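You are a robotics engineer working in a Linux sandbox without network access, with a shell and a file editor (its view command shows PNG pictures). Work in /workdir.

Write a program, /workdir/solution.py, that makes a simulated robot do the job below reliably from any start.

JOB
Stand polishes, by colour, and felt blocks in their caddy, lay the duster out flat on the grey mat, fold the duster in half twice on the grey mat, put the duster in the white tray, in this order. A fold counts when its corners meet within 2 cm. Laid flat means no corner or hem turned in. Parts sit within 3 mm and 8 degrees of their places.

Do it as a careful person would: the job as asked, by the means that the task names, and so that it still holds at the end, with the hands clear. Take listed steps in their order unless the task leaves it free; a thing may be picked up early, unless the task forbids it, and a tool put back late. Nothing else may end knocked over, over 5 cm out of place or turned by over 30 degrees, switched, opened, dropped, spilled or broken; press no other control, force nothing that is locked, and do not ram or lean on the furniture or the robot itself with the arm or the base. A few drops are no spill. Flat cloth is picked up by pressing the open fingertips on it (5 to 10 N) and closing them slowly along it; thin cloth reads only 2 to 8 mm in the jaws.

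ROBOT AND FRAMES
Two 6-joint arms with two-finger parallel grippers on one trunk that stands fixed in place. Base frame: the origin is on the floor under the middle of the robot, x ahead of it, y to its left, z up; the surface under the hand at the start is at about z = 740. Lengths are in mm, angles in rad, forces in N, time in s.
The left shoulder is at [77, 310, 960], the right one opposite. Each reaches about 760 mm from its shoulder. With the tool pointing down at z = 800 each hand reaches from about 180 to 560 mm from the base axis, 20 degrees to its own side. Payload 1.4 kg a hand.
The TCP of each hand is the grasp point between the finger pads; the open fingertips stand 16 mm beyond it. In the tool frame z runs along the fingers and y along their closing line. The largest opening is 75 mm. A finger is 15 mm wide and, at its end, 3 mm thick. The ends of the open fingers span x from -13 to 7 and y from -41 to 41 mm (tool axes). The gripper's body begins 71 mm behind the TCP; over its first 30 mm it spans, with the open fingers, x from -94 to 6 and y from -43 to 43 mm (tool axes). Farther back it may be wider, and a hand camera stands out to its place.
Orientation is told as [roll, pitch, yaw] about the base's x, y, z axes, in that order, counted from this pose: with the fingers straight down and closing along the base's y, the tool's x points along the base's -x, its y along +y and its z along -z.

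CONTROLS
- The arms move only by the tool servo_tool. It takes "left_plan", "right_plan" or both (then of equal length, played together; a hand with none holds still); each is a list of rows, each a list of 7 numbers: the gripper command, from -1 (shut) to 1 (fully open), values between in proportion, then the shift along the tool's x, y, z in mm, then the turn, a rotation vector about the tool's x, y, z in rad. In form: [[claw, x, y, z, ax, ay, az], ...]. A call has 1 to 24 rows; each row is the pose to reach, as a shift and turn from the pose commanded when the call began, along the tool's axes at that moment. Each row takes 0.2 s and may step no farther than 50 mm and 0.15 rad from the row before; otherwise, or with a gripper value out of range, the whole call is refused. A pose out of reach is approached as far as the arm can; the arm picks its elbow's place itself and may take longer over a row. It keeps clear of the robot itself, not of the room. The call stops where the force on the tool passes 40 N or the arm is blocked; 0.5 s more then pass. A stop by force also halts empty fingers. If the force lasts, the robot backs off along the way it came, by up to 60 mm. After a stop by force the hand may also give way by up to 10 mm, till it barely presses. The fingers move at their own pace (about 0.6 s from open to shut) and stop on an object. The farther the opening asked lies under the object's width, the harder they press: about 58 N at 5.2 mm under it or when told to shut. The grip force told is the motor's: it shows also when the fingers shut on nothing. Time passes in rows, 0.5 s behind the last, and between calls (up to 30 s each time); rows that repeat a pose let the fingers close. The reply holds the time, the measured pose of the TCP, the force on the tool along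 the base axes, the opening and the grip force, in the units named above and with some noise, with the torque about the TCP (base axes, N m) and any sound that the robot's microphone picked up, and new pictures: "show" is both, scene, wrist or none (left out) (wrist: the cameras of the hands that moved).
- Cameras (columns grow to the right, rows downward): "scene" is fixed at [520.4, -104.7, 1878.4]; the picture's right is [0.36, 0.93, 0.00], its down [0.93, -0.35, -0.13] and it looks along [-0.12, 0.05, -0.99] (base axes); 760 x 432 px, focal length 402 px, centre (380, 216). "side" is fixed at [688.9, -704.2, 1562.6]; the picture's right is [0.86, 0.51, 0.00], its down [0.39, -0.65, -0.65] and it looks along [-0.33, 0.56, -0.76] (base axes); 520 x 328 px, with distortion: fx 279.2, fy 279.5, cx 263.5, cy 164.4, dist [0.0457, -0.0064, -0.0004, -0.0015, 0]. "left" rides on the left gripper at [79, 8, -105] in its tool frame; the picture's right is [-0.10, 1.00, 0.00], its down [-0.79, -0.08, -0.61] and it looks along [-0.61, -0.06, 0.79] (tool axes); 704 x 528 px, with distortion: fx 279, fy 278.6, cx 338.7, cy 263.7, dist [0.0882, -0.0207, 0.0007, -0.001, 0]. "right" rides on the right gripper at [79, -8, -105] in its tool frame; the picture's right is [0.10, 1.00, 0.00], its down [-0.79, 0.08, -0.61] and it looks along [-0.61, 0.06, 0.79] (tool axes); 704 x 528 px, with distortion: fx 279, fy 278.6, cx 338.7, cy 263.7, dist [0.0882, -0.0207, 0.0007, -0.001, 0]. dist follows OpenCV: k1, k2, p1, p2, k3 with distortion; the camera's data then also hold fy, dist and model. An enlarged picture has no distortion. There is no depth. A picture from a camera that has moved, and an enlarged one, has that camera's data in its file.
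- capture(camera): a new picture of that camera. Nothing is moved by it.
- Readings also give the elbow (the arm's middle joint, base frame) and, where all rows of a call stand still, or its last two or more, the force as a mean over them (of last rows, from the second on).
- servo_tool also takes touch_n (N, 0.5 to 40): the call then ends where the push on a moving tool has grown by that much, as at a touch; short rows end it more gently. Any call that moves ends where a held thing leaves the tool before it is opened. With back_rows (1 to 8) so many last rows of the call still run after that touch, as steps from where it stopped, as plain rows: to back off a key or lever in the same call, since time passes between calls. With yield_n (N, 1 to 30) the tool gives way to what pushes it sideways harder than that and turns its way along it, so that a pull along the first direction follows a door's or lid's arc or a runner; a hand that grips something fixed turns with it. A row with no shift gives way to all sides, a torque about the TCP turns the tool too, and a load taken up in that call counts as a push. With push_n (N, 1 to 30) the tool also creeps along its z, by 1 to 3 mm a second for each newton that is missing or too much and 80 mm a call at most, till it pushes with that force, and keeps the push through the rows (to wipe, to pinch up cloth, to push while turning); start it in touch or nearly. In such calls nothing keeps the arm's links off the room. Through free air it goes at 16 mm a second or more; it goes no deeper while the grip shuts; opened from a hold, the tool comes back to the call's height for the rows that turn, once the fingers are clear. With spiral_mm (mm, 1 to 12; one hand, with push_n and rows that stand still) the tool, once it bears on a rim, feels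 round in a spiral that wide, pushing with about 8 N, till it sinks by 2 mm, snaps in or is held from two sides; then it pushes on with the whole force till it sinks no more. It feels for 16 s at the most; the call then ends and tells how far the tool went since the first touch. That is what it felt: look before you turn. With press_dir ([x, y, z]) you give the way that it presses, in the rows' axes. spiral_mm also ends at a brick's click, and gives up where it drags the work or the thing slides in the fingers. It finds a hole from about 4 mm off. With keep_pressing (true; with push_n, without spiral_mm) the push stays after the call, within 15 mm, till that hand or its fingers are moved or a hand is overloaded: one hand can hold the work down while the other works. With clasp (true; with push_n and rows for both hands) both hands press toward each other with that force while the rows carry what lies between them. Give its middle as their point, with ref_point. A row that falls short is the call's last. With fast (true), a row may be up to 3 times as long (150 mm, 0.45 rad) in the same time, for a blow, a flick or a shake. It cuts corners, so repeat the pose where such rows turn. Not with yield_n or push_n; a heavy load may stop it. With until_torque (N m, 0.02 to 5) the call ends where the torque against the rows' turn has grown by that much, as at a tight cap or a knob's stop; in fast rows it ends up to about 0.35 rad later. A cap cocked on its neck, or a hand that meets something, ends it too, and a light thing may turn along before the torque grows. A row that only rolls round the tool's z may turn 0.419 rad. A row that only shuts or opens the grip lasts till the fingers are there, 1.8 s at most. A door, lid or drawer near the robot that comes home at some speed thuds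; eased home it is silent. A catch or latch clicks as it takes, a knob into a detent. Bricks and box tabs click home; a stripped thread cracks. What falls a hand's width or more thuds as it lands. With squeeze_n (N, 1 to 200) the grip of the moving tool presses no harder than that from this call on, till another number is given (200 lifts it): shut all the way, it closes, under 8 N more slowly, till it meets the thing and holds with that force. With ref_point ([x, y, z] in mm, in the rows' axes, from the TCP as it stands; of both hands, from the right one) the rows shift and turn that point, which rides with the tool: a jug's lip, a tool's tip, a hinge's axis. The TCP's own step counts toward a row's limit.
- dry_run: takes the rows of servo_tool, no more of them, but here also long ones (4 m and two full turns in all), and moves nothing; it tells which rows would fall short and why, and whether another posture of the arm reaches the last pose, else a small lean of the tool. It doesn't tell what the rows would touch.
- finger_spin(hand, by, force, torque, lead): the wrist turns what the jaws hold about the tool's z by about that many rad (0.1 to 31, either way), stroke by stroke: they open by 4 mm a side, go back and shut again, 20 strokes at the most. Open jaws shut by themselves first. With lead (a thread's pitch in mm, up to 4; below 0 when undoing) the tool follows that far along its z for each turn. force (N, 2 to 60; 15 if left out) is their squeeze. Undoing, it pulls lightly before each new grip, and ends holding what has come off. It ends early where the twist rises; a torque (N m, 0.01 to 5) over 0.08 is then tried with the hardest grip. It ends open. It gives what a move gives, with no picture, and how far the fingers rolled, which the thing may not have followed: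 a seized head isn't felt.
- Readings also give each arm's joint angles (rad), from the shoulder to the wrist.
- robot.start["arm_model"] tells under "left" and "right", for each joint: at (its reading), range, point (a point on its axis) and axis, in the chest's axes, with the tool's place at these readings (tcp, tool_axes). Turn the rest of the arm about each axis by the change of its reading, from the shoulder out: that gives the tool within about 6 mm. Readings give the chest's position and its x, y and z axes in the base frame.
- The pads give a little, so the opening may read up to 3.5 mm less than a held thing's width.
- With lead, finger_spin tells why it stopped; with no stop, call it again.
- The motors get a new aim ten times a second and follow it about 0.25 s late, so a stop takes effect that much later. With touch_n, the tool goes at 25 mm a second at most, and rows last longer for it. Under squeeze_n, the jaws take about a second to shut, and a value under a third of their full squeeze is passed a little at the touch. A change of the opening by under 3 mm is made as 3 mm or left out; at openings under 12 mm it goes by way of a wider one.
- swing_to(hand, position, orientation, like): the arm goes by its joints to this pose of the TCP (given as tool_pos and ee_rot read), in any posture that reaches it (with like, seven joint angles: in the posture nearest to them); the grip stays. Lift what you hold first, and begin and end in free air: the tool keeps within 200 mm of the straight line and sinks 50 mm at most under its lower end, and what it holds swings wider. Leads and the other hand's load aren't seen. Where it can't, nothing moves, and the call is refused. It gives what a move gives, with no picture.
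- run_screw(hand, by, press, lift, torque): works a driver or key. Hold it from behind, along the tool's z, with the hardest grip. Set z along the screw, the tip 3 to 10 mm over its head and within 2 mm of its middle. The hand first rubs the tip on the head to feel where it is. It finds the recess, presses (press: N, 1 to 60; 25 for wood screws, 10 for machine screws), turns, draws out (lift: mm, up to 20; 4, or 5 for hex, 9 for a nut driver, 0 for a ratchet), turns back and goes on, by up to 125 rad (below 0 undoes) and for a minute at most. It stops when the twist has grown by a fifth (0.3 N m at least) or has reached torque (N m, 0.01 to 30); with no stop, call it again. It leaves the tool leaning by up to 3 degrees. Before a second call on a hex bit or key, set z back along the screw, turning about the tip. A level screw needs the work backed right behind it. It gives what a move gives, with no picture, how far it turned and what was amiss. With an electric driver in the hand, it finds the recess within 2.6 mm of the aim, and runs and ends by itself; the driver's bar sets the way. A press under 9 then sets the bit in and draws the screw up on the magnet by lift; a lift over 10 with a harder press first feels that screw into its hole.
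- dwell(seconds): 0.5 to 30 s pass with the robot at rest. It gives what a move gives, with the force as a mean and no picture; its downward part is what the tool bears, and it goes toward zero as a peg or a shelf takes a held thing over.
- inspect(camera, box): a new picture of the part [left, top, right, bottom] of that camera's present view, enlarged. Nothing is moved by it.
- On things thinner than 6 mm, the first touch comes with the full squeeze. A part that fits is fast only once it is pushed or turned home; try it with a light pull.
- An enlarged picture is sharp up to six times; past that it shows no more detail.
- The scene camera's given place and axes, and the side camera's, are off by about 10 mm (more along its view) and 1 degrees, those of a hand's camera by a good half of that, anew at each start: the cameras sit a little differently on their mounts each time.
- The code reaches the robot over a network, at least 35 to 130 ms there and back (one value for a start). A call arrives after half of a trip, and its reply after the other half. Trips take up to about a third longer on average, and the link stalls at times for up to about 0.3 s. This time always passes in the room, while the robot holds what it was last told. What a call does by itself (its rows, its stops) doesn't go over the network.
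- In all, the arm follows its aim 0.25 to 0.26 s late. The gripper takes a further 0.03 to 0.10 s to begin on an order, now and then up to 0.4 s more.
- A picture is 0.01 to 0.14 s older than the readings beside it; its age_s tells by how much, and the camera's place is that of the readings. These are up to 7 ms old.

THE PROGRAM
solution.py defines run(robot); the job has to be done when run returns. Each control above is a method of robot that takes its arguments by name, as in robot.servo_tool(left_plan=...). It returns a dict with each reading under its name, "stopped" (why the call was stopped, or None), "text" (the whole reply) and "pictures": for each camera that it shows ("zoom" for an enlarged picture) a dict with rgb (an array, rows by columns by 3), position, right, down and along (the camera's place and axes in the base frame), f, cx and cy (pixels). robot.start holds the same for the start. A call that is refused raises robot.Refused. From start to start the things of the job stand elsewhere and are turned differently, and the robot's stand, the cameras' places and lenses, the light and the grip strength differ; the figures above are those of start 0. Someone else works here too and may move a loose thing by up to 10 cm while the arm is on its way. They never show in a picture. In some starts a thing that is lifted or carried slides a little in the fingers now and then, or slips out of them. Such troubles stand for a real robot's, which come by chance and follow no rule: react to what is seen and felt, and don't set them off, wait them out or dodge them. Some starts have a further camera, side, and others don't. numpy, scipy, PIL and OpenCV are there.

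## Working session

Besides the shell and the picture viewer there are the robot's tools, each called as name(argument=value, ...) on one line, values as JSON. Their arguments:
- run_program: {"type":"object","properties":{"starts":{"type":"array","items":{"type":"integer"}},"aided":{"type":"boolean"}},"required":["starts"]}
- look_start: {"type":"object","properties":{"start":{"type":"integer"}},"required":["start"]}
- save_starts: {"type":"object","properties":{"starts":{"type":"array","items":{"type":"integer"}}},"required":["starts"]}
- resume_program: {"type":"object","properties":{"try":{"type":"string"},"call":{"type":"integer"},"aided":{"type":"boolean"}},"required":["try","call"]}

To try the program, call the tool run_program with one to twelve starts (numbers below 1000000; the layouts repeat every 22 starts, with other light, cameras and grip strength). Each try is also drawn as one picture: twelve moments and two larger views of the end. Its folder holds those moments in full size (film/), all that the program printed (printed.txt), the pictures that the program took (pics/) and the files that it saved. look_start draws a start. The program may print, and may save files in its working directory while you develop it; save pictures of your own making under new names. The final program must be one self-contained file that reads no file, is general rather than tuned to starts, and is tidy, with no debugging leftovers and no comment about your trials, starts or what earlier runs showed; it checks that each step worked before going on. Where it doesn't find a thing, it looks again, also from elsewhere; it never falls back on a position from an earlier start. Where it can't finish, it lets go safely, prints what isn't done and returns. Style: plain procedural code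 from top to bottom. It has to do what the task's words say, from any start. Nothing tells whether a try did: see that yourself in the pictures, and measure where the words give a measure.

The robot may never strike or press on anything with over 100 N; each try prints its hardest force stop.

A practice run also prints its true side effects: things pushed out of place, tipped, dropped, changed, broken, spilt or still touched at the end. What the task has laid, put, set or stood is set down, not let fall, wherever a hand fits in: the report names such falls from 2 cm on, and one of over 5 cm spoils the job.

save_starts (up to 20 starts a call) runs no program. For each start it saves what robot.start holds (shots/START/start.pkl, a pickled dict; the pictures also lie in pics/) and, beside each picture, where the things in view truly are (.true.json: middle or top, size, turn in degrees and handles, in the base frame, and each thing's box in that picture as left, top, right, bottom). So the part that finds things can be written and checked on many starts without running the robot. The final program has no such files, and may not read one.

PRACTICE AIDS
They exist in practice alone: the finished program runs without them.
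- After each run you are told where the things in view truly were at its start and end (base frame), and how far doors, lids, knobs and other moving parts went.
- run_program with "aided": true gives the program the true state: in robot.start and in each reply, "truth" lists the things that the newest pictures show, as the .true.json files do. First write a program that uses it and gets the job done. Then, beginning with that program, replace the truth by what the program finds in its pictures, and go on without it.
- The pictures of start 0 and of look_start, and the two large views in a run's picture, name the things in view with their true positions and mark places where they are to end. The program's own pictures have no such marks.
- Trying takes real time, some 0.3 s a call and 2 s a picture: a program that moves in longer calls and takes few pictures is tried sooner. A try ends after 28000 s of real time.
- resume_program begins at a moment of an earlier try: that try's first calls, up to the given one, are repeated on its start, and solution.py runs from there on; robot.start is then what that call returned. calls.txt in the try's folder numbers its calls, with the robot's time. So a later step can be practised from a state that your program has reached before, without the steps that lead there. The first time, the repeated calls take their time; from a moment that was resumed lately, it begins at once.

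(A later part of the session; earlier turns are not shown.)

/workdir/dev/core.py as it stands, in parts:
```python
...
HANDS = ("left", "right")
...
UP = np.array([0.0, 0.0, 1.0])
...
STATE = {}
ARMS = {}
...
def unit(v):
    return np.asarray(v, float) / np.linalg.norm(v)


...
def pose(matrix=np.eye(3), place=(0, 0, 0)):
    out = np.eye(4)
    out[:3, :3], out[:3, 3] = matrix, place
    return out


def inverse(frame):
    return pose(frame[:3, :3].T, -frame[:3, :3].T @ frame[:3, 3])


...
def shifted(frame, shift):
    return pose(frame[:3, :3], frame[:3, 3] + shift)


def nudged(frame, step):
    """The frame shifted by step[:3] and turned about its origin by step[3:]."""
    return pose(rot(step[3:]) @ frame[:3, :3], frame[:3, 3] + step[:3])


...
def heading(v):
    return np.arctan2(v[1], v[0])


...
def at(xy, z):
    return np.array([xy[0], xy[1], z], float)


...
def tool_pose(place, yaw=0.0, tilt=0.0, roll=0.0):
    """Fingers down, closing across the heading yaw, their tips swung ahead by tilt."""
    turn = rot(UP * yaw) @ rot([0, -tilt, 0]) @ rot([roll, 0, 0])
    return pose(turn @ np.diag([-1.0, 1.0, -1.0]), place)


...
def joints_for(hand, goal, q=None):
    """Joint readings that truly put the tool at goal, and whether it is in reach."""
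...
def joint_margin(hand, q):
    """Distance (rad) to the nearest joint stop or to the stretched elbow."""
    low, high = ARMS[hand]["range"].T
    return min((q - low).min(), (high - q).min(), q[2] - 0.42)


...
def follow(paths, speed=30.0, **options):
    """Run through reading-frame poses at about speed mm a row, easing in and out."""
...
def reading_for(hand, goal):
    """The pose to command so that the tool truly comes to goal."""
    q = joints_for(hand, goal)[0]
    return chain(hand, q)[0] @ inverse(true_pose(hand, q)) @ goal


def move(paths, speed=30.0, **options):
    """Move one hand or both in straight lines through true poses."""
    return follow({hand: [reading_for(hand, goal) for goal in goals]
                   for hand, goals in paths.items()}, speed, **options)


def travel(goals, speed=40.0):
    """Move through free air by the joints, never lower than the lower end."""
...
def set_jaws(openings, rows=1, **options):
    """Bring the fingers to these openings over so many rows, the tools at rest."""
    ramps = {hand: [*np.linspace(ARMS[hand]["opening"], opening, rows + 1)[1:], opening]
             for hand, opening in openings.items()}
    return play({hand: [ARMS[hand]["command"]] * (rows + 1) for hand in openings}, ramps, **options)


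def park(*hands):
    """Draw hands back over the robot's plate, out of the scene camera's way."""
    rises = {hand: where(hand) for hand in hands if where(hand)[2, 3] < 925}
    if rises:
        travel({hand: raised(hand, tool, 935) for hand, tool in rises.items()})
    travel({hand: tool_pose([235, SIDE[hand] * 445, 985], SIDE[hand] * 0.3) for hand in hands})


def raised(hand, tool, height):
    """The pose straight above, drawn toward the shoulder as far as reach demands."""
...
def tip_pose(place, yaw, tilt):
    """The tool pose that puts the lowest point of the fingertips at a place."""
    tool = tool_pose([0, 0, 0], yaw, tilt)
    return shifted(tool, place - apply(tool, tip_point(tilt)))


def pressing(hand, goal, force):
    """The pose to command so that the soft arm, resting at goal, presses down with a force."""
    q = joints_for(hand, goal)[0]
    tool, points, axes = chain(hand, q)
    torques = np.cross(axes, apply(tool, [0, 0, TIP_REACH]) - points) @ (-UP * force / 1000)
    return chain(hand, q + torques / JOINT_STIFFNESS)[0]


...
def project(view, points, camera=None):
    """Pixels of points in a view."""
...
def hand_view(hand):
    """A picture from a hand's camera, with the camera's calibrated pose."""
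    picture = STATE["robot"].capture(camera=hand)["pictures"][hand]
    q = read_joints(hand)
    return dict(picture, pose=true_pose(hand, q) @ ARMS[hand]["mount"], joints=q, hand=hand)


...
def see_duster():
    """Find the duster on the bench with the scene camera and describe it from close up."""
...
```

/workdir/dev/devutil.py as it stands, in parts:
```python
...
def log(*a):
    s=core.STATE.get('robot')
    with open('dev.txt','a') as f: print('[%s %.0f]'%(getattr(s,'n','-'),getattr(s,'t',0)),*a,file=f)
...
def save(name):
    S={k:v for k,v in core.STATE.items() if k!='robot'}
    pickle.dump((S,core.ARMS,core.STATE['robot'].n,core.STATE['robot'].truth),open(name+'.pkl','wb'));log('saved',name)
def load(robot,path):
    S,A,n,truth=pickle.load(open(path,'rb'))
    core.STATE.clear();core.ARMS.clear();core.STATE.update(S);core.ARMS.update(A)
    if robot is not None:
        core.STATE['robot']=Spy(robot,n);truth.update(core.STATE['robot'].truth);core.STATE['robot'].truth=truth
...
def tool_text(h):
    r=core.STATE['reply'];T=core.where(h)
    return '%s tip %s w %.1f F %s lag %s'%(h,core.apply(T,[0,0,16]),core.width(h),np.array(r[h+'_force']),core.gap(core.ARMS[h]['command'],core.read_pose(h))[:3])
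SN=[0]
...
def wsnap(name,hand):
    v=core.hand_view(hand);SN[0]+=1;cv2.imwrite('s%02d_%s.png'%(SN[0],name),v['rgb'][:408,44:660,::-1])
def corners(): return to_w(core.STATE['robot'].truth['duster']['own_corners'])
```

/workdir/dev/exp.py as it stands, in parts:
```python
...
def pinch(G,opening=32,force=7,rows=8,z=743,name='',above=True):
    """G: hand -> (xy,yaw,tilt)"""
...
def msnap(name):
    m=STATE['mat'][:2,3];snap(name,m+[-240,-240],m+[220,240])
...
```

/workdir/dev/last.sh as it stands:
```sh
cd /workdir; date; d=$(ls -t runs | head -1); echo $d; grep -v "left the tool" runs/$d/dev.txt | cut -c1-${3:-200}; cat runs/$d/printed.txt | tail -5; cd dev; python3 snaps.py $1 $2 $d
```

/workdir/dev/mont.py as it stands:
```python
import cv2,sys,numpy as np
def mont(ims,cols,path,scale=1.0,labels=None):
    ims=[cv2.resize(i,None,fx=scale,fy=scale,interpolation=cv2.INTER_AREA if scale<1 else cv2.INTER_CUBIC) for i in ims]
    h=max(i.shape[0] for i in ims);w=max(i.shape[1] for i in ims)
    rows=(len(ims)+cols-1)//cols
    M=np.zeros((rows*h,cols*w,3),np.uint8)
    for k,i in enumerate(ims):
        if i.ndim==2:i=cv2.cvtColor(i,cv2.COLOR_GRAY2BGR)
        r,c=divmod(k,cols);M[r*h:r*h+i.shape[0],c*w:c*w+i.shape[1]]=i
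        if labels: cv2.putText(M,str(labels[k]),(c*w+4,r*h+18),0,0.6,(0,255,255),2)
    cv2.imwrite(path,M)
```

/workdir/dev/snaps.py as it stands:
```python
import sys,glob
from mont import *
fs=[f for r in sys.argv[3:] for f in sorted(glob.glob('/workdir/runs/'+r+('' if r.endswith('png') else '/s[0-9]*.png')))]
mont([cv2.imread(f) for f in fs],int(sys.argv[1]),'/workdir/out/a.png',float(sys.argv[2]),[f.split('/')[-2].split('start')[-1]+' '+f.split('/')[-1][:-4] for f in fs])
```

run_program(starts=[15,3,4,9,11,14], aided=true)

```text
start 15: the program ran to its end; ended at 118 s after 76 calls; force stops 0; side effects: none; picture: runs/012_start15/film.png
truly, at the start (base frame, mm): polish caddy middle [541.0, 361.0, 757.0], turned 87.0 degrees; coarse polish middle [432.0, 414.0, 786.0], turned -63.0 degrees; medium polish middle [353.0, 265.0, 786.0], turned 44.0 degrees; fine polish middle [367.0, 396.0, 786.0], turned 45.0 degrees; felt block middle [357.0, 524.0, 772.0], turned 155.0 degrees; felt block middle [280.0, 295.0, 772.0], turned 79.0 degrees; duster middle [352.0, -344.0, 741.0], its own corners [[195.0, -187.0, 740.0], [196.0, -489.0, 740.0], [500.0, -494.0, 741.0], [499.0, -192.0, 742.0]], 100% lying open; grey mat top [425.0, 20.0, 742.0], turned -90.0 degrees; white tray top [654.0, -319.0, 744.0], turned -93.0 degrees
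truly, at the end (base frame, mm): polish caddy middle [541.0, 361.0, 757.0], turned 87.0 degrees; coarse polish middle [432.0, 414.0, 786.0], turned -63.0 degrees; medium polish middle [353.0, 265.0, 786.0], turned 44.0 degrees; fine polish middle [367.0, 396.0, 786.0], turned 45.0 degrees; felt block middle [357.0, 524.0, 772.0], turned 155.0 degrees; felt block middle [280.0, 295.0, 772.0], turned 79.0 degrees; duster middle [353.0, -316.0, 741.0], its own corners [[197.0, -165.0, 741.0], [197.0, -458.0, 740.0], [499.0, -465.0, 741.0], [500.0, -171.0, 742.0]], 100% lying open; grey mat top [425.0, 20.0, 742.0], turned -90.0 degrees; white tray top [654.0, -319.0, 744.0], turned -93.0 degrees

start 3: the program ran to its end; ended at 122 s after 76 calls; force stops 0; side effects: none; picture: runs/012_start3/film.png
truly, at the start (base frame, mm): polish caddy middle [589.0, 420.0, 757.0], turned 112.0 degrees; coarse polish middle [455.0, 392.0, 786.0], turned -70.0 degrees; medium polish middle [458.0, 278.0, 787.0], turned 126.0 degrees; fine polish middle [385.0, 570.0, 786.0], turned -64.0 degrees; felt block middle [318.0, 472.0, 772.0], turned 108.0 degrees; felt block middle [353.0, 387.0, 772.0], turned -59.0 degrees; duster middle [388.0, -279.0, 740.0], its own corners [[237.0, -125.0, 720.0], [238.0, -426.0, 728.0], [538.0, -427.0, 741.0], [533.0, -125.0, 742.0]], 100% lying open; grey mat top [475.0, 70.0, 742.0], turned -90.0 degrees; white tray top [687.0, -272.0, 744.0], turned -82.0 degrees
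truly, at the end (base frame, mm): polish caddy middle [589.0, 420.0, 757.0], turned 112.0 degrees; coarse polish middle [455.0, 399.0, 786.0], turned -66.0 degrees; medium polish middle [413.0, 325.0, 756.0], turned 3.0 degrees; fine polish middle [385.0, 570.0, 786.0], turned -64.0 degrees; felt block middle [318.0, 472.0, 772.0], turned 108.0 degrees; felt block middle [353.0, 387.0, 772.0], turned -59.0 degrees; duster middle [385.0, 56.0, 741.0], its own corners [[346.0, 271.0, 742.0], [251.0, 22.0, 660.0], [425.0, -150.0, 741.0], [574.0, 112.0, 744.0]], 93% lying open; grey mat top [475.0, 70.0, 742.0], turned -90.0 degrees; white tray top [687.0, -272.0, 744.0], turned -82.0 degrees

start 4: the program ran to its end; ended at 122 s after 75 calls; force stops 0; side effects: none; picture: runs/012_start4/film.png
truly, at the start (base frame, mm): polish caddy middle [496.0, 389.0, 757.0], turned -81.0 degrees; coarse polish middle [300.0, 326.0, 786.0], turned 17.0 degrees; medium polish middle [386.0, 318.0, 786.0], turned -26.0 degrees; fine polish middle [346.0, 387.0, 786.0], turned 40.0 degrees; felt block middle [290.0, 466.0, 772.0], turned -96.0 degrees; felt block middle [268.0, 257.0, 772.0], turned 26.0 degrees; duster middle [347.0, -395.0, 741.0], its own corners [[200.0, -229.0, 741.0], [187.0, -530.0, 726.0], [485.0, -554.0, 741.0], [503.0, -253.0, 742.0]], 100% lying open; grey mat top [425.0, 20.0, 742.0], turned -90.0 degrees; white tray top [621.0, -333.0, 744.0], turned -93.0 degrees
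truly, at the end (base frame, mm): polish caddy middle [496.0, 389.0, 757.0], turned -81.0 degrees; coarse polish middle [300.0, 326.0, 786.0], turned 17.0 degrees; medium polish middle [386.0, 318.0, 786.0], turned -25.0 degrees; fine polish middle [346.0, 387.0, 786.0], turned 40.0 degrees; felt block middle [290.0, 466.0, 772.0], turned -96.0 degrees; felt block middle [268.0, 257.0, 772.0], turned 26.0 degrees; duster middle [347.0, -395.0, 741.0], its own corners [[200.0, -229.0, 741.0], [187.0, -530.0, 726.0], [485.0, -554.0, 741.0], [503.0, -253.0, 742.0]], 100% lying open; grey mat top [425.0, 20.0, 742.0], turned -90.0 degrees; white tray top [621.0, -333.0, 744.0], turned -93.0 degrees

start 9: the program ran to its end; ended at 121 s after 75 calls; force stops 0; side effects: none; picture: runs/012_start9/film.png
truly, at the start (base frame, mm): polish caddy middle [543.0, 451.0, 757.0], turned -108.0 degrees; coarse polish middle [373.0, 373.0, 786.0], turned -140.0 degrees; medium polish middle [405.0, 307.0, 786.0], turned -84.0 degrees; fine polish middle [308.0, 565.0, 786.0], turned -32.0 degrees; felt block middle [340.0, 494.0, 772.0], turned 58.0 degrees; felt block middle [278.0, 361.0, 772.0], turned 131.0 degrees; duster middle [349.0, -351.0, 741.0], its own corners [[188.0, -199.0, 735.0], [197.0, -501.0, 741.0], [501.0, -496.0, 741.0], [491.0, -195.0, 742.0]], 100% lying open; grey mat top [425.0, 70.0, 742.0], turned -90.0 degrees; white tray top [657.0, -248.0, 744.0], turned -89.0 degrees
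truly, at the end (base frame, mm): polish caddy middle [543.0, 451.0, 757.0], turned -108.0 degrees; coarse polish middle [373.0, 373.0, 786.0], turned -140.0 degrees; medium polish middle [439.0, 364.0, 756.0], turned -6.0 degrees; fine polish middle [308.0, 565.0, 786.0], turned -32.0 degrees; felt block middle [340.0, 494.0, 772.0], turned 58.0 degrees; felt block middle [278.0, 361.0, 772.0], turned 131.0 degrees; duster middle [360.0, -268.0, 741.0], its own corners [[201.0, -117.0, 741.0], [206.0, -415.0, 741.0], [508.0, -414.0, 741.0], [505.0, -121.0, 742.0]], 100% lying open; grey mat top [425.0, 70.0, 742.0], turned -90.0 degrees; white tray top [657.0, -248.0, 744.0], turned -89.0 degrees

start 11: the program ran to its end; ended at 123 s after 75 calls; force stops 0; side effects: none; picture: runs/012_start11/film.png
truly, at the start (base frame, mm): polish caddy middle [552.0, 415.0, 757.0], turned 69.0 degrees; coarse polish middle [384.0, 261.0, 786.0], turned 53.0 degrees; medium polish middle [501.0, 232.0, 786.0], turned 94.0 degrees; fine polish middle [396.0, 328.0, 786.0], turned -80.0 degrees; felt block middle [312.0, 366.0, 772.0], turned 100.0 degrees; felt block middle [329.0, 229.0, 772.0], turned 177.0 degrees; duster middle [390.0, -365.0, 740.0], its own corners [[238.0, -207.0, 728.0], [237.0, -509.0, 727.0], [537.0, -516.0, 741.0], [538.0, -214.0, 744.0]], 100% lying open; grey mat top [475.0, -30.0, 742.0], turned -90.0 degrees; white tray top [663.0, -352.0, 744.0], turned -90.0 degrees
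truly, at the end (base frame, mm): polish caddy middle [552.0, 415.0, 757.0], turned 69.0 degrees; coarse polish middle [384.0, 261.0, 786.0], turned 53.0 degrees; medium polish middle [501.0, 232.0, 786.0], turned 94.0 degrees; fine polish middle [396.0, 328.0, 786.0], turned -80.0 degrees; felt block middle [312.0, 366.0, 772.0], turned 100.0 degrees; felt block middle [329.0, 229.0, 772.0], turned 177.0 degrees; duster middle [390.0, -365.0, 740.0], its own corners [[238.0, -207.0, 728.0], [237.0, -509.0, 727.0], [537.0, -516.0, 741.0], [538.0, -214.0, 744.0]], 100% lying open; grey mat top [475.0, -30.0, 742.0], turned -90.0 degrees; white tray top [663.0, -352.0, 744.0], turned -90.0 degrees

start 14: the program ran to its end; ended at 126 s after 77 calls; force stops 0; side effects: none; picture: runs/012_start14/film.png
truly, at the start (base frame, mm): polish caddy middle [530.0, 410.0, 757.0], turned -67.0 degrees; coarse polish middle [292.0, 392.0, 786.0], turned 133.0 degrees; medium polish middle [372.0, 267.0, 786.0], turned -91.0 degrees; fine polish middle [409.0, 440.0, 786.0], turned 66.0 degrees; felt block middle [311.0, 461.0, 772.0], turned -90.0 degrees; felt block middle [391.0, 322.0, 772.0], turned 77.0 degrees; duster middle [358.0, -376.0, 741.0], its own corners [[195.0, -225.0, 741.0], [207.0, -527.0, 741.0], [511.0, -521.0, 741.0], [499.0, -219.0, 742.0]], 100% lying open; grey mat top [425.0, 20.0, 742.0], turned -90.0 degrees; white tray top [633.0, -304.0, 744.0], turned -93.0 degrees
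truly, at the end (base frame, mm): polish caddy middle [530.0, 410.0, 757.0], turned -67.0 degrees; coarse polish middle [292.0, 392.0, 786.0], turned 133.0 degrees; medium polish middle [372.0, 267.0, 786.0], turned -91.0 degrees; fine polish middle [409.0, 440.0, 786.0], turned 66.0 degrees; felt block middle [311.0, 461.0, 772.0], turned -90.0 degrees; felt block middle [391.0, 322.0, 772.0], turned 77.0 degrees; duster middle [362.0, -315.0, 741.0], its own corners [[202.0, -167.0, 741.0], [209.0, -463.0, 741.0], [512.0, -462.0, 741.0], [504.0, -161.0, 745.0]], 100% lying open; grey mat top [425.0, 20.0, 742.0], turned -90.0 degrees; white tray top [633.0, -304.0, 744.0], turned -93.0 degrees
```

```bash
cd /workdir; cat > dev/multi.sh <<'E'
# usage: multi.sh cols scale [cut]; newest run number, all its starts
cd /workdir; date; n=$(ls runs | sort | tail -1 | cut -c1-3); ds=$(ls runs | grep "^$n")
for d in $ds; do echo == $d; grep -v "left the tool" runs/$d/dev.txt | cut -c1-${3:-170}; tail -4 runs/$d/printed.txt; done; cd dev; python3 snaps.py $1 $2 $ds
E
bash dev/multi.sh 8 0.4
```

```text
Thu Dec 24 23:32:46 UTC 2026
== 012_start11
[59 94] saved cal
[59 94] mat [472. -34.] 6 4
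[60 94] before corners [[-237, -177, -14], [-238, -479, -15], [62, -486, -1], [63, -184, 2]] 744.0 1.0
[64 101] call 64 servo_tool stopped: None ['left hand out of reach, approached as far as the arm can: row 3 (row 3: the arm is stretched; short by 7.0 mm and 0.0 rad)']
[65 105] left tip [ 364.6 -197.1  743.7] w 75.0 F [-2.1  2.5  7.6] lag [ 10.  -12.8  61.5]
[66 107] left tip [ 382.7 -124.5  748.4] w 75.0 F [ 4.3 -6.1  0.4] lag [-9.6  8.8 24.1] want [ 404.1 -143.2  743. ]
[68 110] left tip [402.2 -36.7 748.4] w 75.0 F [ 2.1 -0.5 -0.6] lag [-8.3 14.5 20. ] want [423.4 -58.8 743. ]
[70 112] left tip [420.7  43.5 752.5] w 75.0 F [ 1.1 -0.9 -0.6] lag [-8.7 13.3 21.2] want [442.7  25.6 743. ]
[71 115] left tip [442.  124.7 754.9] w 75.0 F [ 2.7 -1.3 -0.1] lag [-6.8 13.5 21.4] want [462. 110. 743.]
[75 123] laid corners [[-237, -177, -14], [-238, -479, -15], [62, -486, -1], [63, -184, 2]] 744.0 1.0
[75 123] saved laid
== 012_start14
[61 96] saved cal
[61 96] mat [428.  18.] 15 5
[62 96] before corners [[-230, -245, -1], [-218, -547, -1], [86, -541, -1], [74, -239, 0]] 743.0 1.0
[67 106] left tip [ 349.7 -249.4  745. ] w 75.0 F [ 1.5 -2.3  4.8] lag [ 10.  -21.4  33.9]
[68 109] left tip [ 360.5 -173.8  746.6] w 75.0 F [ 1.  -9.4  0. ] lag [  5.7 -42.1  27. ] want [ 367.3 -146.2  743. ]
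[70 112] left tip [381.7 -67.  747. ] w 75.0 F [ 0.9 -4.9  2.3] lag [ 11.  -31.3  21.1] want [384.2 -46.5 743. ]
[72 115] left tip [397.8  31.1 747.4] w 75.0 F [ 0.9 -4.5  1.9] lag [ 10.  -28.2  16.6] want [401.1  53.3 743. ]
[73 118] left tip [412.3 127.5 747.9] w 74.9 F [ 2.4 -5.6  1.6] lag [  6.2 -27.3  13.9] want [418. 153. 743.]
[77 126] laid corners [[-223, -187, -1], [-216, -483, -1], [87, -482, -1], [79, -181, 3]] 745.0 1.0
[77 126] saved laid
== 012_start15
[60 91] saved cal
[60 91] mat [420.  22.] 10 4
[61 91] before corners [[-230, -207, -2], [-229, -509, -2], [75, -514, -1], [74, -212, 0]] 743.0 1.0
[66 100] left tip [ 341.8 -208.2  745.4] w 75.1 F [ 1.7 -3.8  3.8] lag [  7.5 -14.7  24.8]
[67 102] left tip [ 357.2 -136.3  747.2] w 75.1 F [ 3.7 -7.8  0. ] lag [  7.3 -31.9  20.9] want [ 359.6 -113.   743. ]
[69 105] left tip [372.2 -46.3 747.1] w 74.8 F [-0.3 -3.9  2.9] lag [  6.6 -31.   16.5] want [376.4 -21.3 743. ]
[71 108] left tip [388.7  45.  747.6] w 74.8 F [-1.4 -3.9  2.2] lag [  6.5 -28.1  13.6] want [393.2  70.3 743. ]
[72 110] left tip [405.2 135.  747.8] w 74.8 F [-1.2 -4.7  2.9] lag [  5.6 -26.5  11.4] want [410. 162. 743.]
[76 118] laid corners [[-228, -185, -1], [-228, -478, -2], [74, -485, -1], [75, -191, 0]] 745.0 1.0
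[76 118] saved laid
== 012_start3
[60 95] saved cal
[60 95] mat [468.  62.] 20 4
[61 95] before corners [[-238, -195, -22], [-237, -496, -14], [63, -497, -1], [58, -195, 0]] 743.0 1.0
[66 104] left tip [ 373.9 -161.5  744.7] w 75.0 F [0.3 0.4 6. ] lag [  8.9 -12.6  22.4]
[67 107] left tip [393.1 -86.9 746.7] w 75.0 F [ 0.8 -2.2  3.4] lag [  8.5 -23.1  19.3] want [395.8 -71.2 743. ]
[69 109] left tip [409.   -3.4 746.5] w 75.0 F [-2.2 -0.9  4.4] lag [  4.5 -24.5  15.4] want [416.5  16.5 743. ]
[71 112] left tip [428.5  76.5 746.7] w 75.0 F [ 1.  -4.1  3.3] lag [  3.2 -29.   12.9] want [437.2 104.2 743. ]
[72 114] left tip [448.4 168.4 747. ] w 75.0 F [-3.2 -3.5  3.2] lag [  1.5 -22.   11.7] want [458. 192. 743.]
[76 122] laid corners [[-129, 201, 0], [-224, -48, -82], [-50, -220, -1], [99, 42, 2]] 758.0 0.93
[76 122] saved laid
== 012_start4
[59 92] saved cal
[59 92] mat [416.  10.] 10 6
[60 92] before corners [[-225, -249, -1], [-238, -550, -16], [60, -574, -1], [78, -273, 0]] 743.0 1.0
[64 100] call 64 servo_tool stopped: None ['left hand out of reach, approached as far as the arm can: row 3 (row 3: the arm is stretched; short by 6.0 mm and 0.0 rad)']
[65 103] left tip [ 307.1 -205.4  745.5] w 75.1 F [ 2.6 -4.2  1.8] lag [-8.1 13.8 37.9]
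[66 105] left tip [ 328.1 -130.   749. ] w 75.1 F [-1.6  0.6  0.3] lag [-14.6  12.5  34. ] want [ 358.9 -162.3  743. ]
[68 108] left tip [343.5 -16.9 752.2] w 75.1 F [ 3.1 -3.1 -2.8] lag [-13.1  25.8  29.5] want [374.6 -58.2 743. ]
[70 111] left tip [360.3  79.  758.1] w 75.1 F [ 2.7 -0.8 -0.6] lag [-11.3  23.7  30. ] want [390.3  45.9 743. ]
[71 114] left tip [378.3 178.  761.8] w 75.1 F [ 0.7 -0.1  0.7] lag [-10.1  25.2  30.1] want [406. 150. 743.]
[75 122] laid corners [[-225, -249, -1], [-238, -550, -16], [60, -574, -1], [78, -273, 0]] 743.0 1.0
[75 122] saved laid
== 012_start9
[59 93] saved cal
[59 93] mat [428.  94.] 25 3
[60 93] before corners [[-237, -269, -7], [-228, -571, -1], [76, -566, -1], [66, -265, 0]] 743.0 1.0
[64 100] call 64 servo_tool stopped: None ['left hand out of reach, approached as far as the arm can: row 4 (row 4: the arm is stretched; short by 5.0 mm and 0.0 rad)']
[65 102] left tip [ 336.5 -198.5  746.1] w 75.0 F [ 5.1 -7.2  0.1] lag [ 0.1 -0.5 18.9]
[66 105] left tip [ 354.1 -101.7  746.2] w 75.0 F [ 1.4 -4.6 -0.4] lag [-1.3 -6.2 13.2] want [361.3 -99.  743. ]
[68 108] left tip [371.7   9.  746.9] w 75.0 F [ 4.2 -4.5 -2.5] lag [-2.4  0.3 10.8] want [380.2   7.  743. ]
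[70 110] left tip [391.1 117.5 746.6] w 75.0 F [ 1.1 -0.4  1.7] lag [-2.4  4.8  8.5] want [399.1 113.  743. ]
[71 113] left tip [410.9 223.7 748.5] w 75.0 F [-2.3 -0.3  0.4] lag [-2.5  6.7  9.3] want [418. 219. 743.]
[75 121] laid corners [[-224, -187, -1], [-219, -485, -1], [83, -484, -1], [80, -191, 0]] 745.0 1.0
[75 121] saved laid
```

View /workdir/out/a.png

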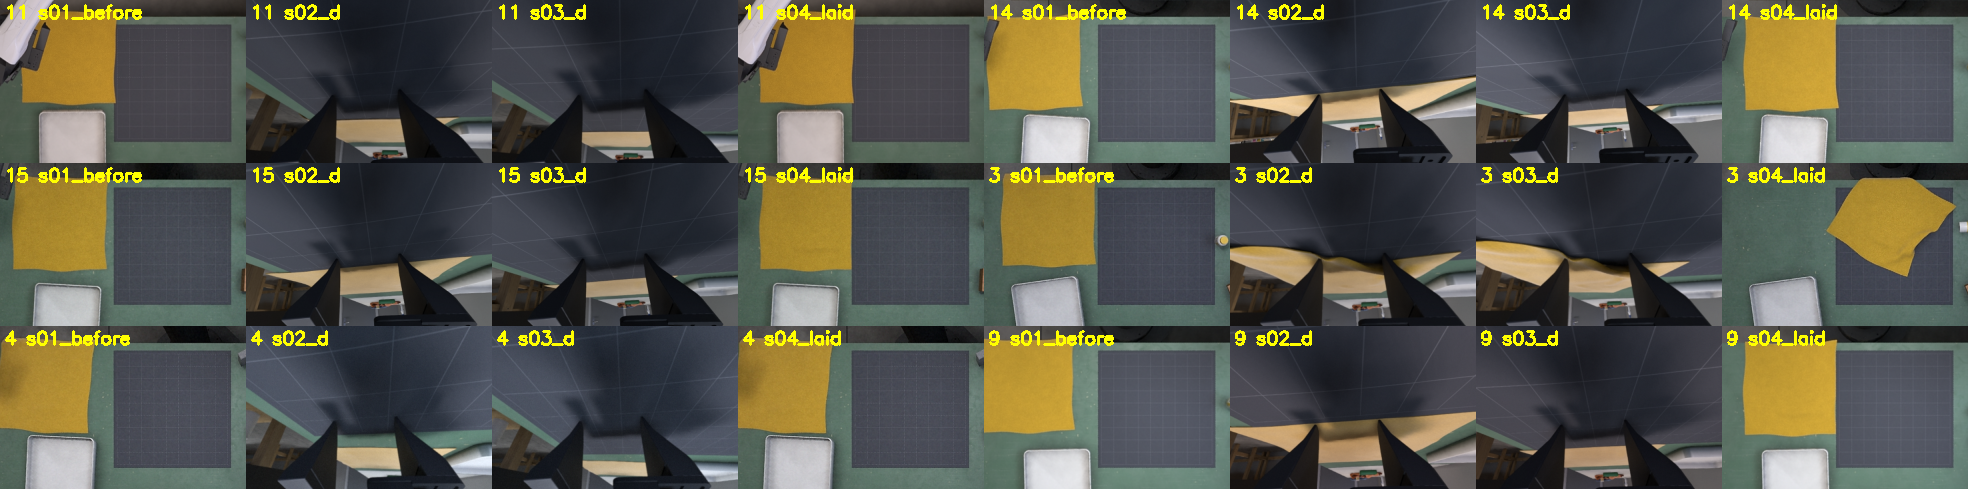

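```bash
cd /workdir; cat >> dev/exp.py <<'E'
def reach_tilt(h,xy,z,yaw,least=.3,most=.72):
    for tilt in np.arange(least,most,.04):
        q,ok=joints_for(h,tip_pose(at(xy,z),yaw,tilt))
        if ok and joint_margin(h,q)>.08: break
    return tilt
def az(h,xy): return heading(np.array(xy)-ARMS[h]['points'][0,:2])
def stroke(S,force=5,opening=0,name=''):
    """S: hand->(from xy,to xy)"""
    P={}
    for h,(a,b) in S.items():
        yaw=az(h,(a+b)/2);tilt=max(reach_tilt(h,p,743,yaw) for p in (a,b))
        P[h]=[tip_pose(at(a+(b-a)*u,743),yaw,tilt) for u in (0,.5,1)]
    set_jaws({h:opening for h in S})
    travel({h:raised(h,P[h][0],830) for h in S});move({h:[shifted(P[h][0],UP*12)] for h in S},20)
    follow({h:[reading_for(h,P[h][0]),pressing(h,P[h][0],force)] for h in S},8)
    for h in S: log(tool_text(h),'want',S[h][0])
    follow({h:[pressing(h,x,force) for x in P[h][1:]] for h in S},10)
    for h in S:
        log(tool_text(h),'want',S[h][1])
        if name: wsnap(name,h)
    move({h:[P[h][-1],shifted(P[h][-1],UP*30)] for h in S},8)
E
cat > solution.py <<'E'
import sys,os; sys.path.insert(0,'/workdir/dev')
from exp import *
def run(robot):
    load(robot,'/workdir/runs/011_start15/laid.pkl')
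    m=STATE['mat'][:2,3]
    for it in range(2):
        d=see_duster();c=d['corners'];log(c-m)
        u=unit(c[3]-c[0]);n=np.array([u[1],-u[0]])
        goal={'right':c[0]+n*305,'left':c[3]+n*305};cur={'right':c[1],'left':c[2]}
        S={}
        for h in HANDS:
            inn=unit(d['middle']-cur[h])*22
            S[h]=(cur[h]+inn,goal[h]+inn)
        stroke(S,name='s')
        park(*HANDS);msnap('smooth');save('smooth%d'%it)
E
```

```text
(no output)
```

resume_program(try="011_start15", call=76, aided=true)

```text
start 15: the program ran to its end; ended at 166 s after 26 calls; force stops 0; side effects: none; picture: runs/013_start15/film.png
truly, at the start (base frame, mm): polish caddy middle [541.0, 361.0, 757.0], turned 87.0 degrees; coarse polish middle [432.0, 414.0, 786.0], turned -63.0 degrees; medium polish middle [353.0, 265.0, 786.0], turned 44.0 degrees; fine polish middle [367.0, 396.0, 786.0], turned 45.0 degrees; felt block middle [357.0, 524.0, 772.0], turned 155.0 degrees; felt block middle [280.0, 295.0, 772.0], turned 79.0 degrees; duster middle [352.0, -344.0, 741.0], its own corners [[195.0, -187.0, 740.0], [196.0, -489.0, 740.0], [500.0, -494.0, 741.0], [499.0, -192.0, 742.0]], 100% lying open; grey mat top [425.0, 20.0, 742.0], turned -90.0 degrees; white tray top [654.0, -319.0, 744.0], turned -93.0 degrees
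truly, at the end (base frame, mm): polish caddy middle [541.0, 361.0, 757.0], turned 87.0 degrees; coarse polish middle [432.0, 414.0, 786.0], turned -63.0 degrees; medium polish middle [353.0, 265.0, 786.0], turned 44.0 degrees; fine polish middle [367.0, 396.0, 786.0], turned 45.0 degrees; felt block middle [357.0, 524.0, 772.0], turned 155.0 degrees; felt block middle [280.0, 295.0, 772.0], turned 79.0 degrees; duster middle [432.0, 22.0, 743.0], its own corners [[279.0, 180.0, 743.0], [275.0, -122.0, 743.0], [577.0, -128.0, 743.0], [579.0, 171.0, 744.0]], 100% lying open; grey mat top [425.0, 20.0, 742.0], turned -90.0 degrees; white tray top [654.0, -319.0, 744.0], turned -93.0 degrees
```

```bash
cd /workdir; bash dev/last.sh 3 0.8
```

```text
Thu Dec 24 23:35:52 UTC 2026
013_start15
[78 128] [[-153. -141.]
 [  55. -174.]
 [ 124.  120.]
 [-146.  160.]]
[82 137] left tip [533.2 127.3 746.5] w 0.0 F [ 0.7 -0.8  7.8] lag [16.7 -5.  22. ] want [527.1 127.9]
[82 137] right tip [ 470.7 -130.7  746.7] w 0.0 F [-1.9  0.1  6.3] lag [15.   6.  17.6] want [ 464.9 -132.4]
[83 140] left tip [559.9 151.8 746.2] w 0.0 F [-3.5  0.1  5.1] lag [  9.3 -12.1  23.5] want [562.  160.8]
[84 140] right tip [ 558.3 -106.6  746.2] w 0.0 F [-4.2 -1.9  6.1] lag [ 7.1  4.6 24.6] want [ 561.9 -106.5]
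[89 148] smooth corners [[-147, 160, 1], [-151, -143, 1], [151, -147, 1], [150, 149, 2]] 748.0 1.0
[89 148] saved smooth0
[91 148] [[-151. -142.]
 [ 150. -147.]
 [ 150.  149.]
 [-146.  160.]]
[95 157] left tip [558.7 154.  746.5] w 0.0 F [-0.1  0.4  6. ] lag [15.6 -5.2 23.4] want [554.2 155.7]
[95 157] right tip [ 560.7 -108.   746.5] w 0.0 F [ 1.2 -0.2  6.7] lag [16.5  5.7 24.3] want [ 554.6 -109.3]
[96 158] left tip [560.2 156.8 745.8] w 0.0 F [-9.9  3.1  6.7] lag [ 8.6 -8.3 23.2] want [563.1 161.7]
[97 158] right tip [ 561.1 -108.5  746.2] w 0.0 F [-3.1 -1.6  5.8] lag [12.9  5.3 24.2] want [ 558.5 -109.4]
[102 166] smooth corners [[-146, 160, 1], [-150, -142, 1], [152, -148, 1], [154, 151, 2]] 746.0 1.0
[102 166] saved smooth1
```

View /workdir/out/a.png

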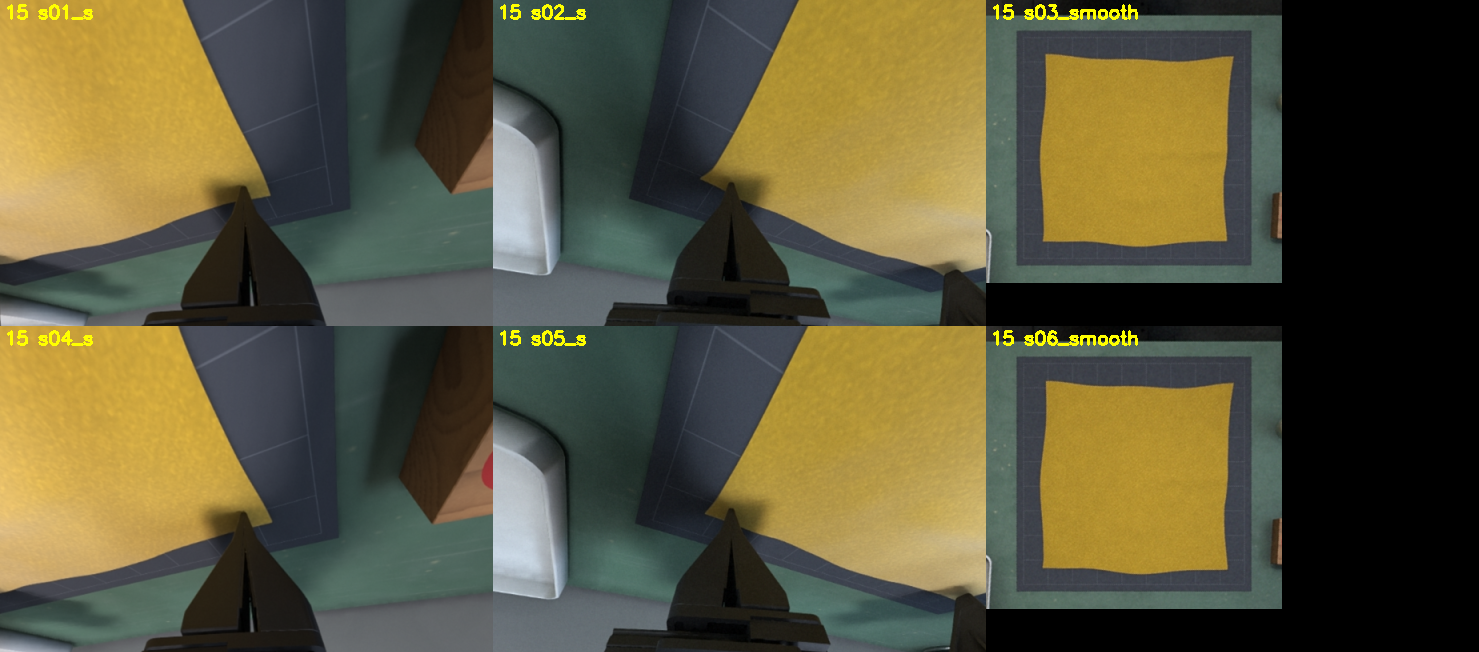

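```bash
cd /workdir; cat >> dev/exp.py <<'E'
def leaned(place,yaw,tilt,toward,lean):
    """tip pose, its tips swung toward a level direction"""
    c=pose(place=place)
    return nudged(c,np.r_[0,0,0,np.cross(-UP,at(toward,0))*lean])@inverse(c)@tip_pose(place,yaw,tilt)
def errs():
    c=corners();D=lambda i,j:round(float(np.linalg.norm(c[i]-c[j])),1)
    return 'near-far L %s R %s | left-right near %s far %s | diag %s %s'%(D(0,3),D(1,2),D(0,1),D(2,3),D(0,2),D(1,3))
def fold1(inset=40,opening=36,tilt=.45,name=''):
    m=STATE['mat'][:2,3]
    d=see_duster();c=d['corners']
    a=(c[0]+c[1])/2;b=(c[2]+c[3])/2;u=unit(b-a);n=np.array([u[1],-u[0]])
    G={'left':(b-u*inset,heading(-u),tilt),'right':(a+u*inset,heading(u),tilt)}
    pinch(G,opening=opening,z=743,name=name and 'p')
    def go(L,speed): move({h:[leaned(at(G[h][0]+n*x,z),G[h][1],tilt,n,lean) for x,z,lean in L] for h in HANDS},speed)
    go([(0,800,.1),(10,915,.35)],20)
    for h in HANDS:
        log(tool_text(h))
        if name: wsnap('up',h)
    go([(-5,890,.35),(-50,830,.4),(-115,770,.4),(-135,752,.4)],15)
    for h in HANDS:
        log(tool_text(h))
        if name: wsnap('dn',h)
    set_jaws({h:30 for h in HANDS},4)
    go([(-135,790,.4),(-135,850,.2)],15)
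    park(*HANDS);msnap('fold1');log(errs())
def fold2(h,inset=50,opening=40,tilt=.45,force=7,name='',way=1):
    d=see_duster();c=d['corners']
    a=(c[1]+c[2])/2;b=(c[0]+c[3])/2;n=unit(a-b);u=np.array([-n[1],n[0]])*way
    p=a-n*inset;yaw=heading(n)
    pinch({h:(p,yaw,tilt)},opening=opening,z=744,name=name and 'p',force=force)
    def go(L,speed): move({h:[leaned(at(p+u*x,z),yaw,tilt,-u,lean) for x,z,lean in L]},speed)
    go([(0,800,0),(-30,930,.1)],20)
    log(tool_text(h))
    if name: wsnap('up',h)
    go([(-15,895,.2),(30,835,.3),(95,772,.4),(115,756,.4)],15)
    log(tool_text(h))
    if name: wsnap('dn',h)
    set_jaws({h:30},4)
    go([(115,795,.4),(115,850,.2)],15)
    park(h);msnap('fold2');log(errs())
E
cat > solution.py <<'E'
import sys,os; sys.path.insert(0,'/workdir/dev')
from exp import *
def run(robot):
    load(robot,'/workdir/runs/013_start15/smooth1.pkl')
    fold1(name='x');save('fold1')
    fold2('right',name='x',way=-1);save('fold2')
E
```

```text
(no output)
```

resume_program(try="013_start15", call=102, aided=true)

```text
start 15: the program ran to its end; ended at 230 s after 42 calls; force stops 0; side effects: none; picture: runs/014_start15/film.png
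truly, at the start (base frame, mm): polish caddy middle [541.0, 361.0, 757.0], turned 87.0 degrees; coarse polish middle [432.0, 414.0, 786.0], turned -63.0 degrees; medium polish middle [353.0, 265.0, 786.0], turned 44.0 degrees; fine polish middle [367.0, 396.0, 786.0], turned 45.0 degrees; felt block middle [357.0, 524.0, 772.0], turned 155.0 degrees; felt block middle [280.0, 295.0, 772.0], turned 79.0 degrees; duster middle [352.0, -344.0, 741.0], its own corners [[195.0, -187.0, 740.0], [196.0, -489.0, 740.0], [500.0, -494.0, 741.0], [499.0, -192.0, 742.0]], 100% lying open; grey mat top [425.0, 20.0, 742.0], turned -90.0 degrees; white tray top [654.0, -319.0, 744.0], turned -93.0 degrees
truly, at the end (base frame, mm): polish caddy middle [541.0, 361.0, 757.0], turned 87.0 degrees; coarse polish middle [432.0, 414.0, 786.0], turned -63.0 degrees; medium polish middle [353.0, 265.0, 786.0], turned 44.0 degrees; fine polish middle [367.0, 396.0, 786.0], turned 45.0 degrees; felt block middle [357.0, 524.0, 772.0], turned 155.0 degrees; felt block middle [280.0, 295.0, 772.0], turned 79.0 degrees; duster middle [372.0, -27.0, 753.0], its own corners [[471.0, 34.0, 743.0], [422.0, 36.0, 743.0], [444.0, -8.0, 743.0], [459.0, 31.0, 745.0]], 26% lying open; grey mat top [425.0, 20.0, 742.0], turned -90.0 degrees; white tray top [654.0, -319.0, 744.0], turned -93.0 degrees
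```

```bash
cd /workdir; bash dev/last.sh 4 0.75 | grep -v " kp "
```

```text
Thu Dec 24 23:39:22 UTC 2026
014_start15
[110 177] left tip [423.6 131.5 747.4] w 35.9 F [-0.3 -0.5  7.8] lag [ 17.9 -10.5  20.5] want [424.4 136.5]
[110 177] right tip [421.2 -77.1 747.2] w 35.9 F [-3.2 -1.5  8.9] lag [18.2 12.7 22.5] want [421.1 -81.5]
[111 181] left tip [424.8 130.4 747.5] w 1.9 F [0.2 0.4 8.3] lag [ 19.  -11.6  20.7]
[111 181] right tip [421.9 -76.4 747.4] w 1.9 F [-0.1 -0.3  8.2] lag [18.8 13.4 22.6]
[112 182] left tip [423.3 130.9 757.7] w 1.9 F [ 3.4 -1.2 -1.2] lag [-0.9  0.8 -3.4]
[113 182] right tip [419.5 -75.5 756.9] w 1.9 F [-0.4  0.2 -0.7] lag [-1.6 -0.3 -4.1]
[115 185] left tip [430.9 129.9 912.2] w 1.9 F [ 0.1  0.5 -1.8] lag [-2.1 -0.1 -5.8]
[116 185] right tip [428.1 -75.3 913.3] w 1.9 F [-0.3 -0.2 -2.6] lag [-1.9 -0.  -4.6]
[118 189] left tip [288.9 130.2 756.3] w 1.9 F [0.  1.  2.1] lag [ 0.8 -2.   1.5]
[119 189] right tip [284.6 -72.3 755. ] w 1.9 F [1.  0.2 1.4] lag [-0.3  0.8  0.3]
[125 200] fold1 corners [[-16, 164, 1], [-5, -139, 1], [-2, -139, 3], [-17, 158, 3]] 766.0 0.52
[125 200] near-far L 6.4 R 3.6 | left-right near 303.2 far 297.4 | diag 303.3 297.2
[125 200] saved fold1
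[132 209] right tip [366.   30.  747.4] w 39.7 F [-0.9 -0.4  8.4] lag [18.2 18.  23.9] want [360.6  30.8]
[133 213] right tip [367.   29.2 747.5] w 2.4 F [0.2 0.1 8.5] lag [19.1 17.2 24. ]
[134 215] right tip [365.6  29.6 757.4] w 2.4 F [-2.1 -3.3 -0.3] lag [-1.4 -1.6 -4.7]
[136 218] right tip [366.   58.3 926.6] w 2.4 F [-1.1 -1.2 -1.8] lag [ 1.2 -2.3 -6.5]
[138 222] right tip [376.5 -83.5 760.6] w 2.4 F [0.2 1.  1.8] lag [1.  1.2 1.8]
[144 230] fold2 corners [[46, 14, 1], [-3, 16, 1], [19, -28, 1], [34, 11, 3]] 772.0 0.26
[144 230] near-far L 12.5 R 49.2 | left-right near 49.0 far 41.8 | diag 49.9 37.4
[144 230] saved fold2
```

View /workdir/out/a.png

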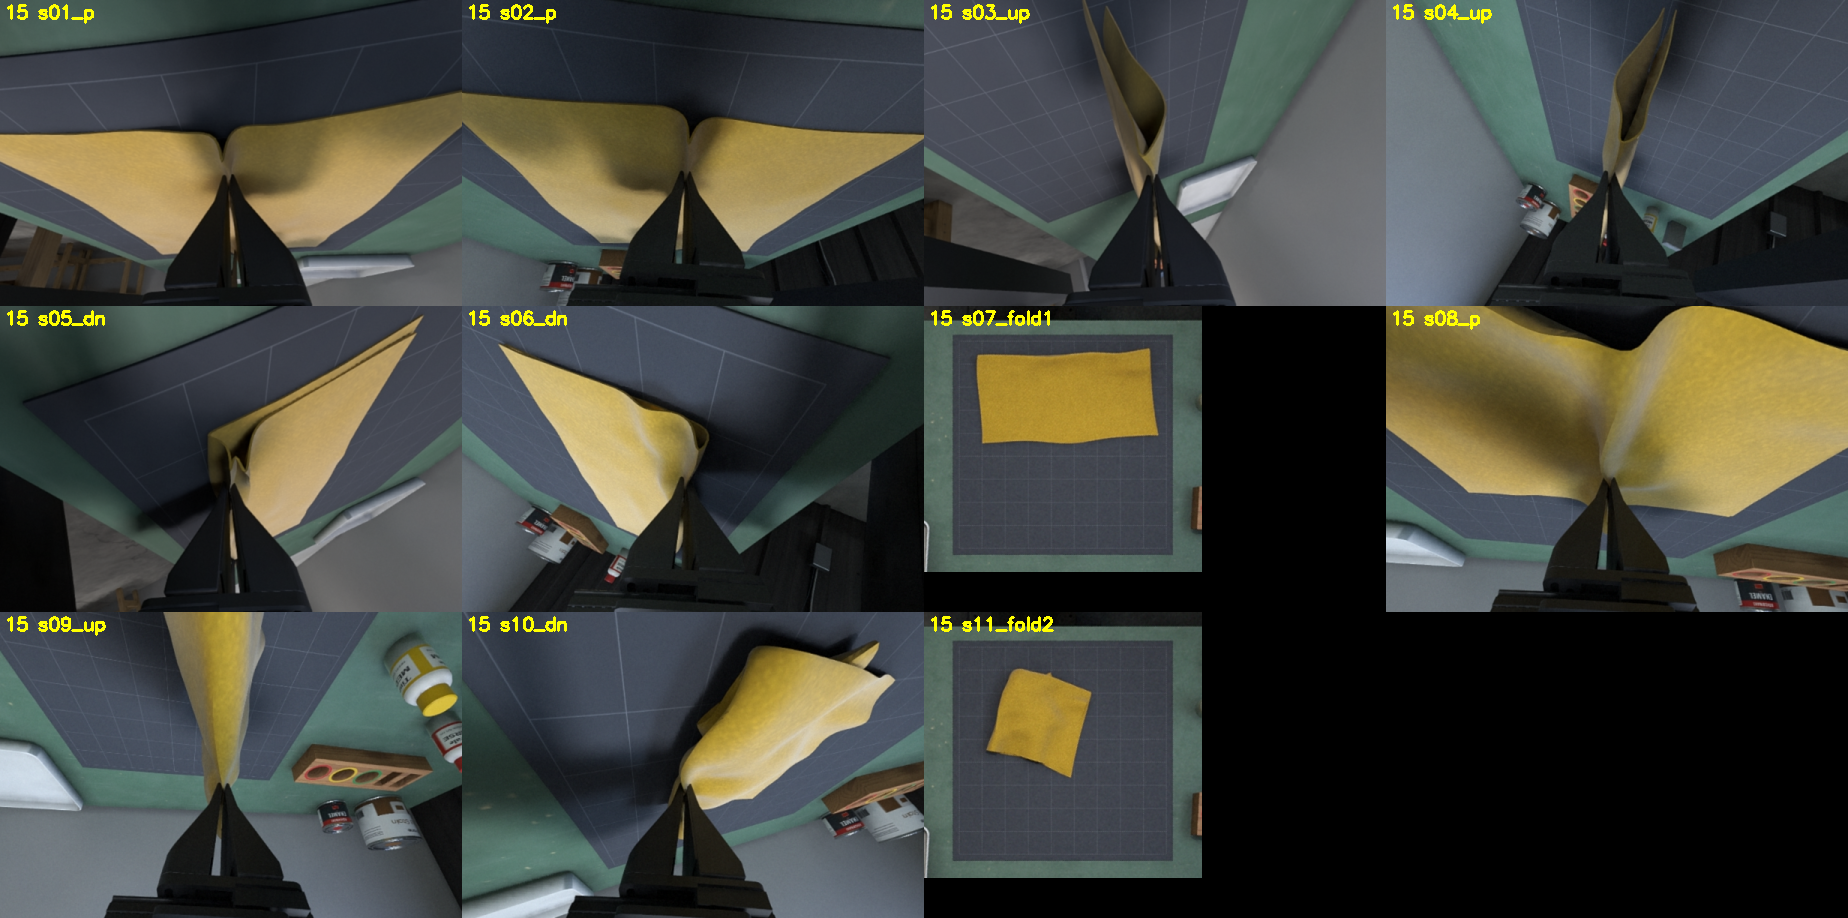

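```bash
cd /workdir; cat >> dev/exp.py <<'E'
def watch(name,o):
    v=hand_view(o);m=STATE['mat'][:2,3]
    core.STATE['robot'].capture(camera='scene')
    c=STATE.get('focus');u=project(v,c)
    x0=int(np.clip(u[0]-200,0,304));y0=int(np.clip(u[1]-150,0,228))
    SN[0]+=1;cv2.imwrite('s%02d_%s.png'%(SN[0],name),v['rgb'][y0:y0+300,x0:x0+400,::-1])
    log(name,(corners()-[m[0],m[1],742]).round().astype(int).tolist(),errs())
def fold2b(h,inset=75,opening=40,tilt=.45,force=7,way=-1,path=None,o=None):
    d=see_duster();c=d['corners']
    a=(c[1]+c[2])/2;b=(c[0]+c[3])/2;n=unit(a-b);u=np.array([-n[1],n[0]])*way
    p=a-n*inset;yaw=heading(n)
    pinch({h:(p,yaw,tilt)},opening=opening,z=744,force=force)
    def go(L,speed): move({h:[leaned(at(p+u*x+n*dx,z),yaw,tilt,-u,lean) for x,dx,z,lean in L]},speed)
    for i,(L,sp) in enumerate(path):
        go(L,sp)
        if o: watch('w%d'%i,o)
    set_jaws({h:30},4)
    x,dx,z,lean=L[-1]
    go([(x,dx,z+40,lean),(x,dx,850,.2)],15)
    if o: watch('end',o)
    park(*HANDS);msnap('fold2');log(errs())
E
cat > solution.py <<'E'
import sys,os; sys.path.insert(0,'/workdir/dev')
from exp import *
def run(robot):
    load(robot,'/workdir/runs/014_start15/fold1.pkl')
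    m=STATE['mat'][:2,3]
    see_duster()
    travel({'left':tool_pose(at(m+[60,260],880),-1.9,.2)});STATE['focus']=at(m+[-80,0],820)
    fold2b('right',o='left',path=[([(0,0,830,0)],20),([(0,0,930,0),(-80,0,930,0)],20),([(-60,0,905,.1),(-20,0,890,.2)],12),([(30,0,860,.3)],12),([(80,0,815,.4)],12),([(125,0,770,.4),(140,0,756,.4)],12)])
    save('fold2')
E
```

```text
(no output)
```

resume_program(try="014_start15", call=125, aided=true)

```text
start 15: the program ran to its end; ended at 253 s after 37 calls; force stops 0; side effects: none; picture: runs/015_start15/film.png
truly, at the start (base frame, mm): polish caddy middle [541.0, 361.0, 757.0], turned 87.0 degrees; coarse polish middle [432.0, 414.0, 786.0], turned -63.0 degrees; medium polish middle [353.0, 265.0, 786.0], turned 44.0 degrees; fine polish middle [367.0, 396.0, 786.0], turned 45.0 degrees; felt block middle [357.0, 524.0, 772.0], turned 155.0 degrees; felt block middle [280.0, 295.0, 772.0], turned 79.0 degrees; duster middle [352.0, -344.0, 741.0], its own corners [[195.0, -187.0, 740.0], [196.0, -489.0, 740.0], [500.0, -494.0, 741.0], [499.0, -192.0, 742.0]], 100% lying open; grey mat top [425.0, 20.0, 742.0], turned -90.0 degrees; white tray top [654.0, -319.0, 744.0], turned -93.0 degrees
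truly, at the end (base frame, mm): polish caddy middle [541.0, 361.0, 757.0], turned 87.0 degrees; coarse polish middle [432.0, 414.0, 786.0], turned -63.0 degrees; medium polish middle [353.0, 265.0, 786.0], turned 44.0 degrees; fine polish middle [367.0, 396.0, 786.0], turned 45.0 degrees; felt block middle [357.0, 524.0, 772.0], turned 155.0 degrees; felt block middle [280.0, 295.0, 772.0], turned 79.0 degrees; duster middle [332.0, -26.0, 754.0], its own corners [[276.0, 107.0, 743.0], [298.0, -33.0, 743.0], [342.0, 3.0, 743.0], [387.0, 26.0, 762.0]], 30% lying open; grey mat top [425.0, 20.0, 742.0], turned -90.0 degrees; white tray top [654.0, -319.0, 744.0], turned -93.0 degrees
```

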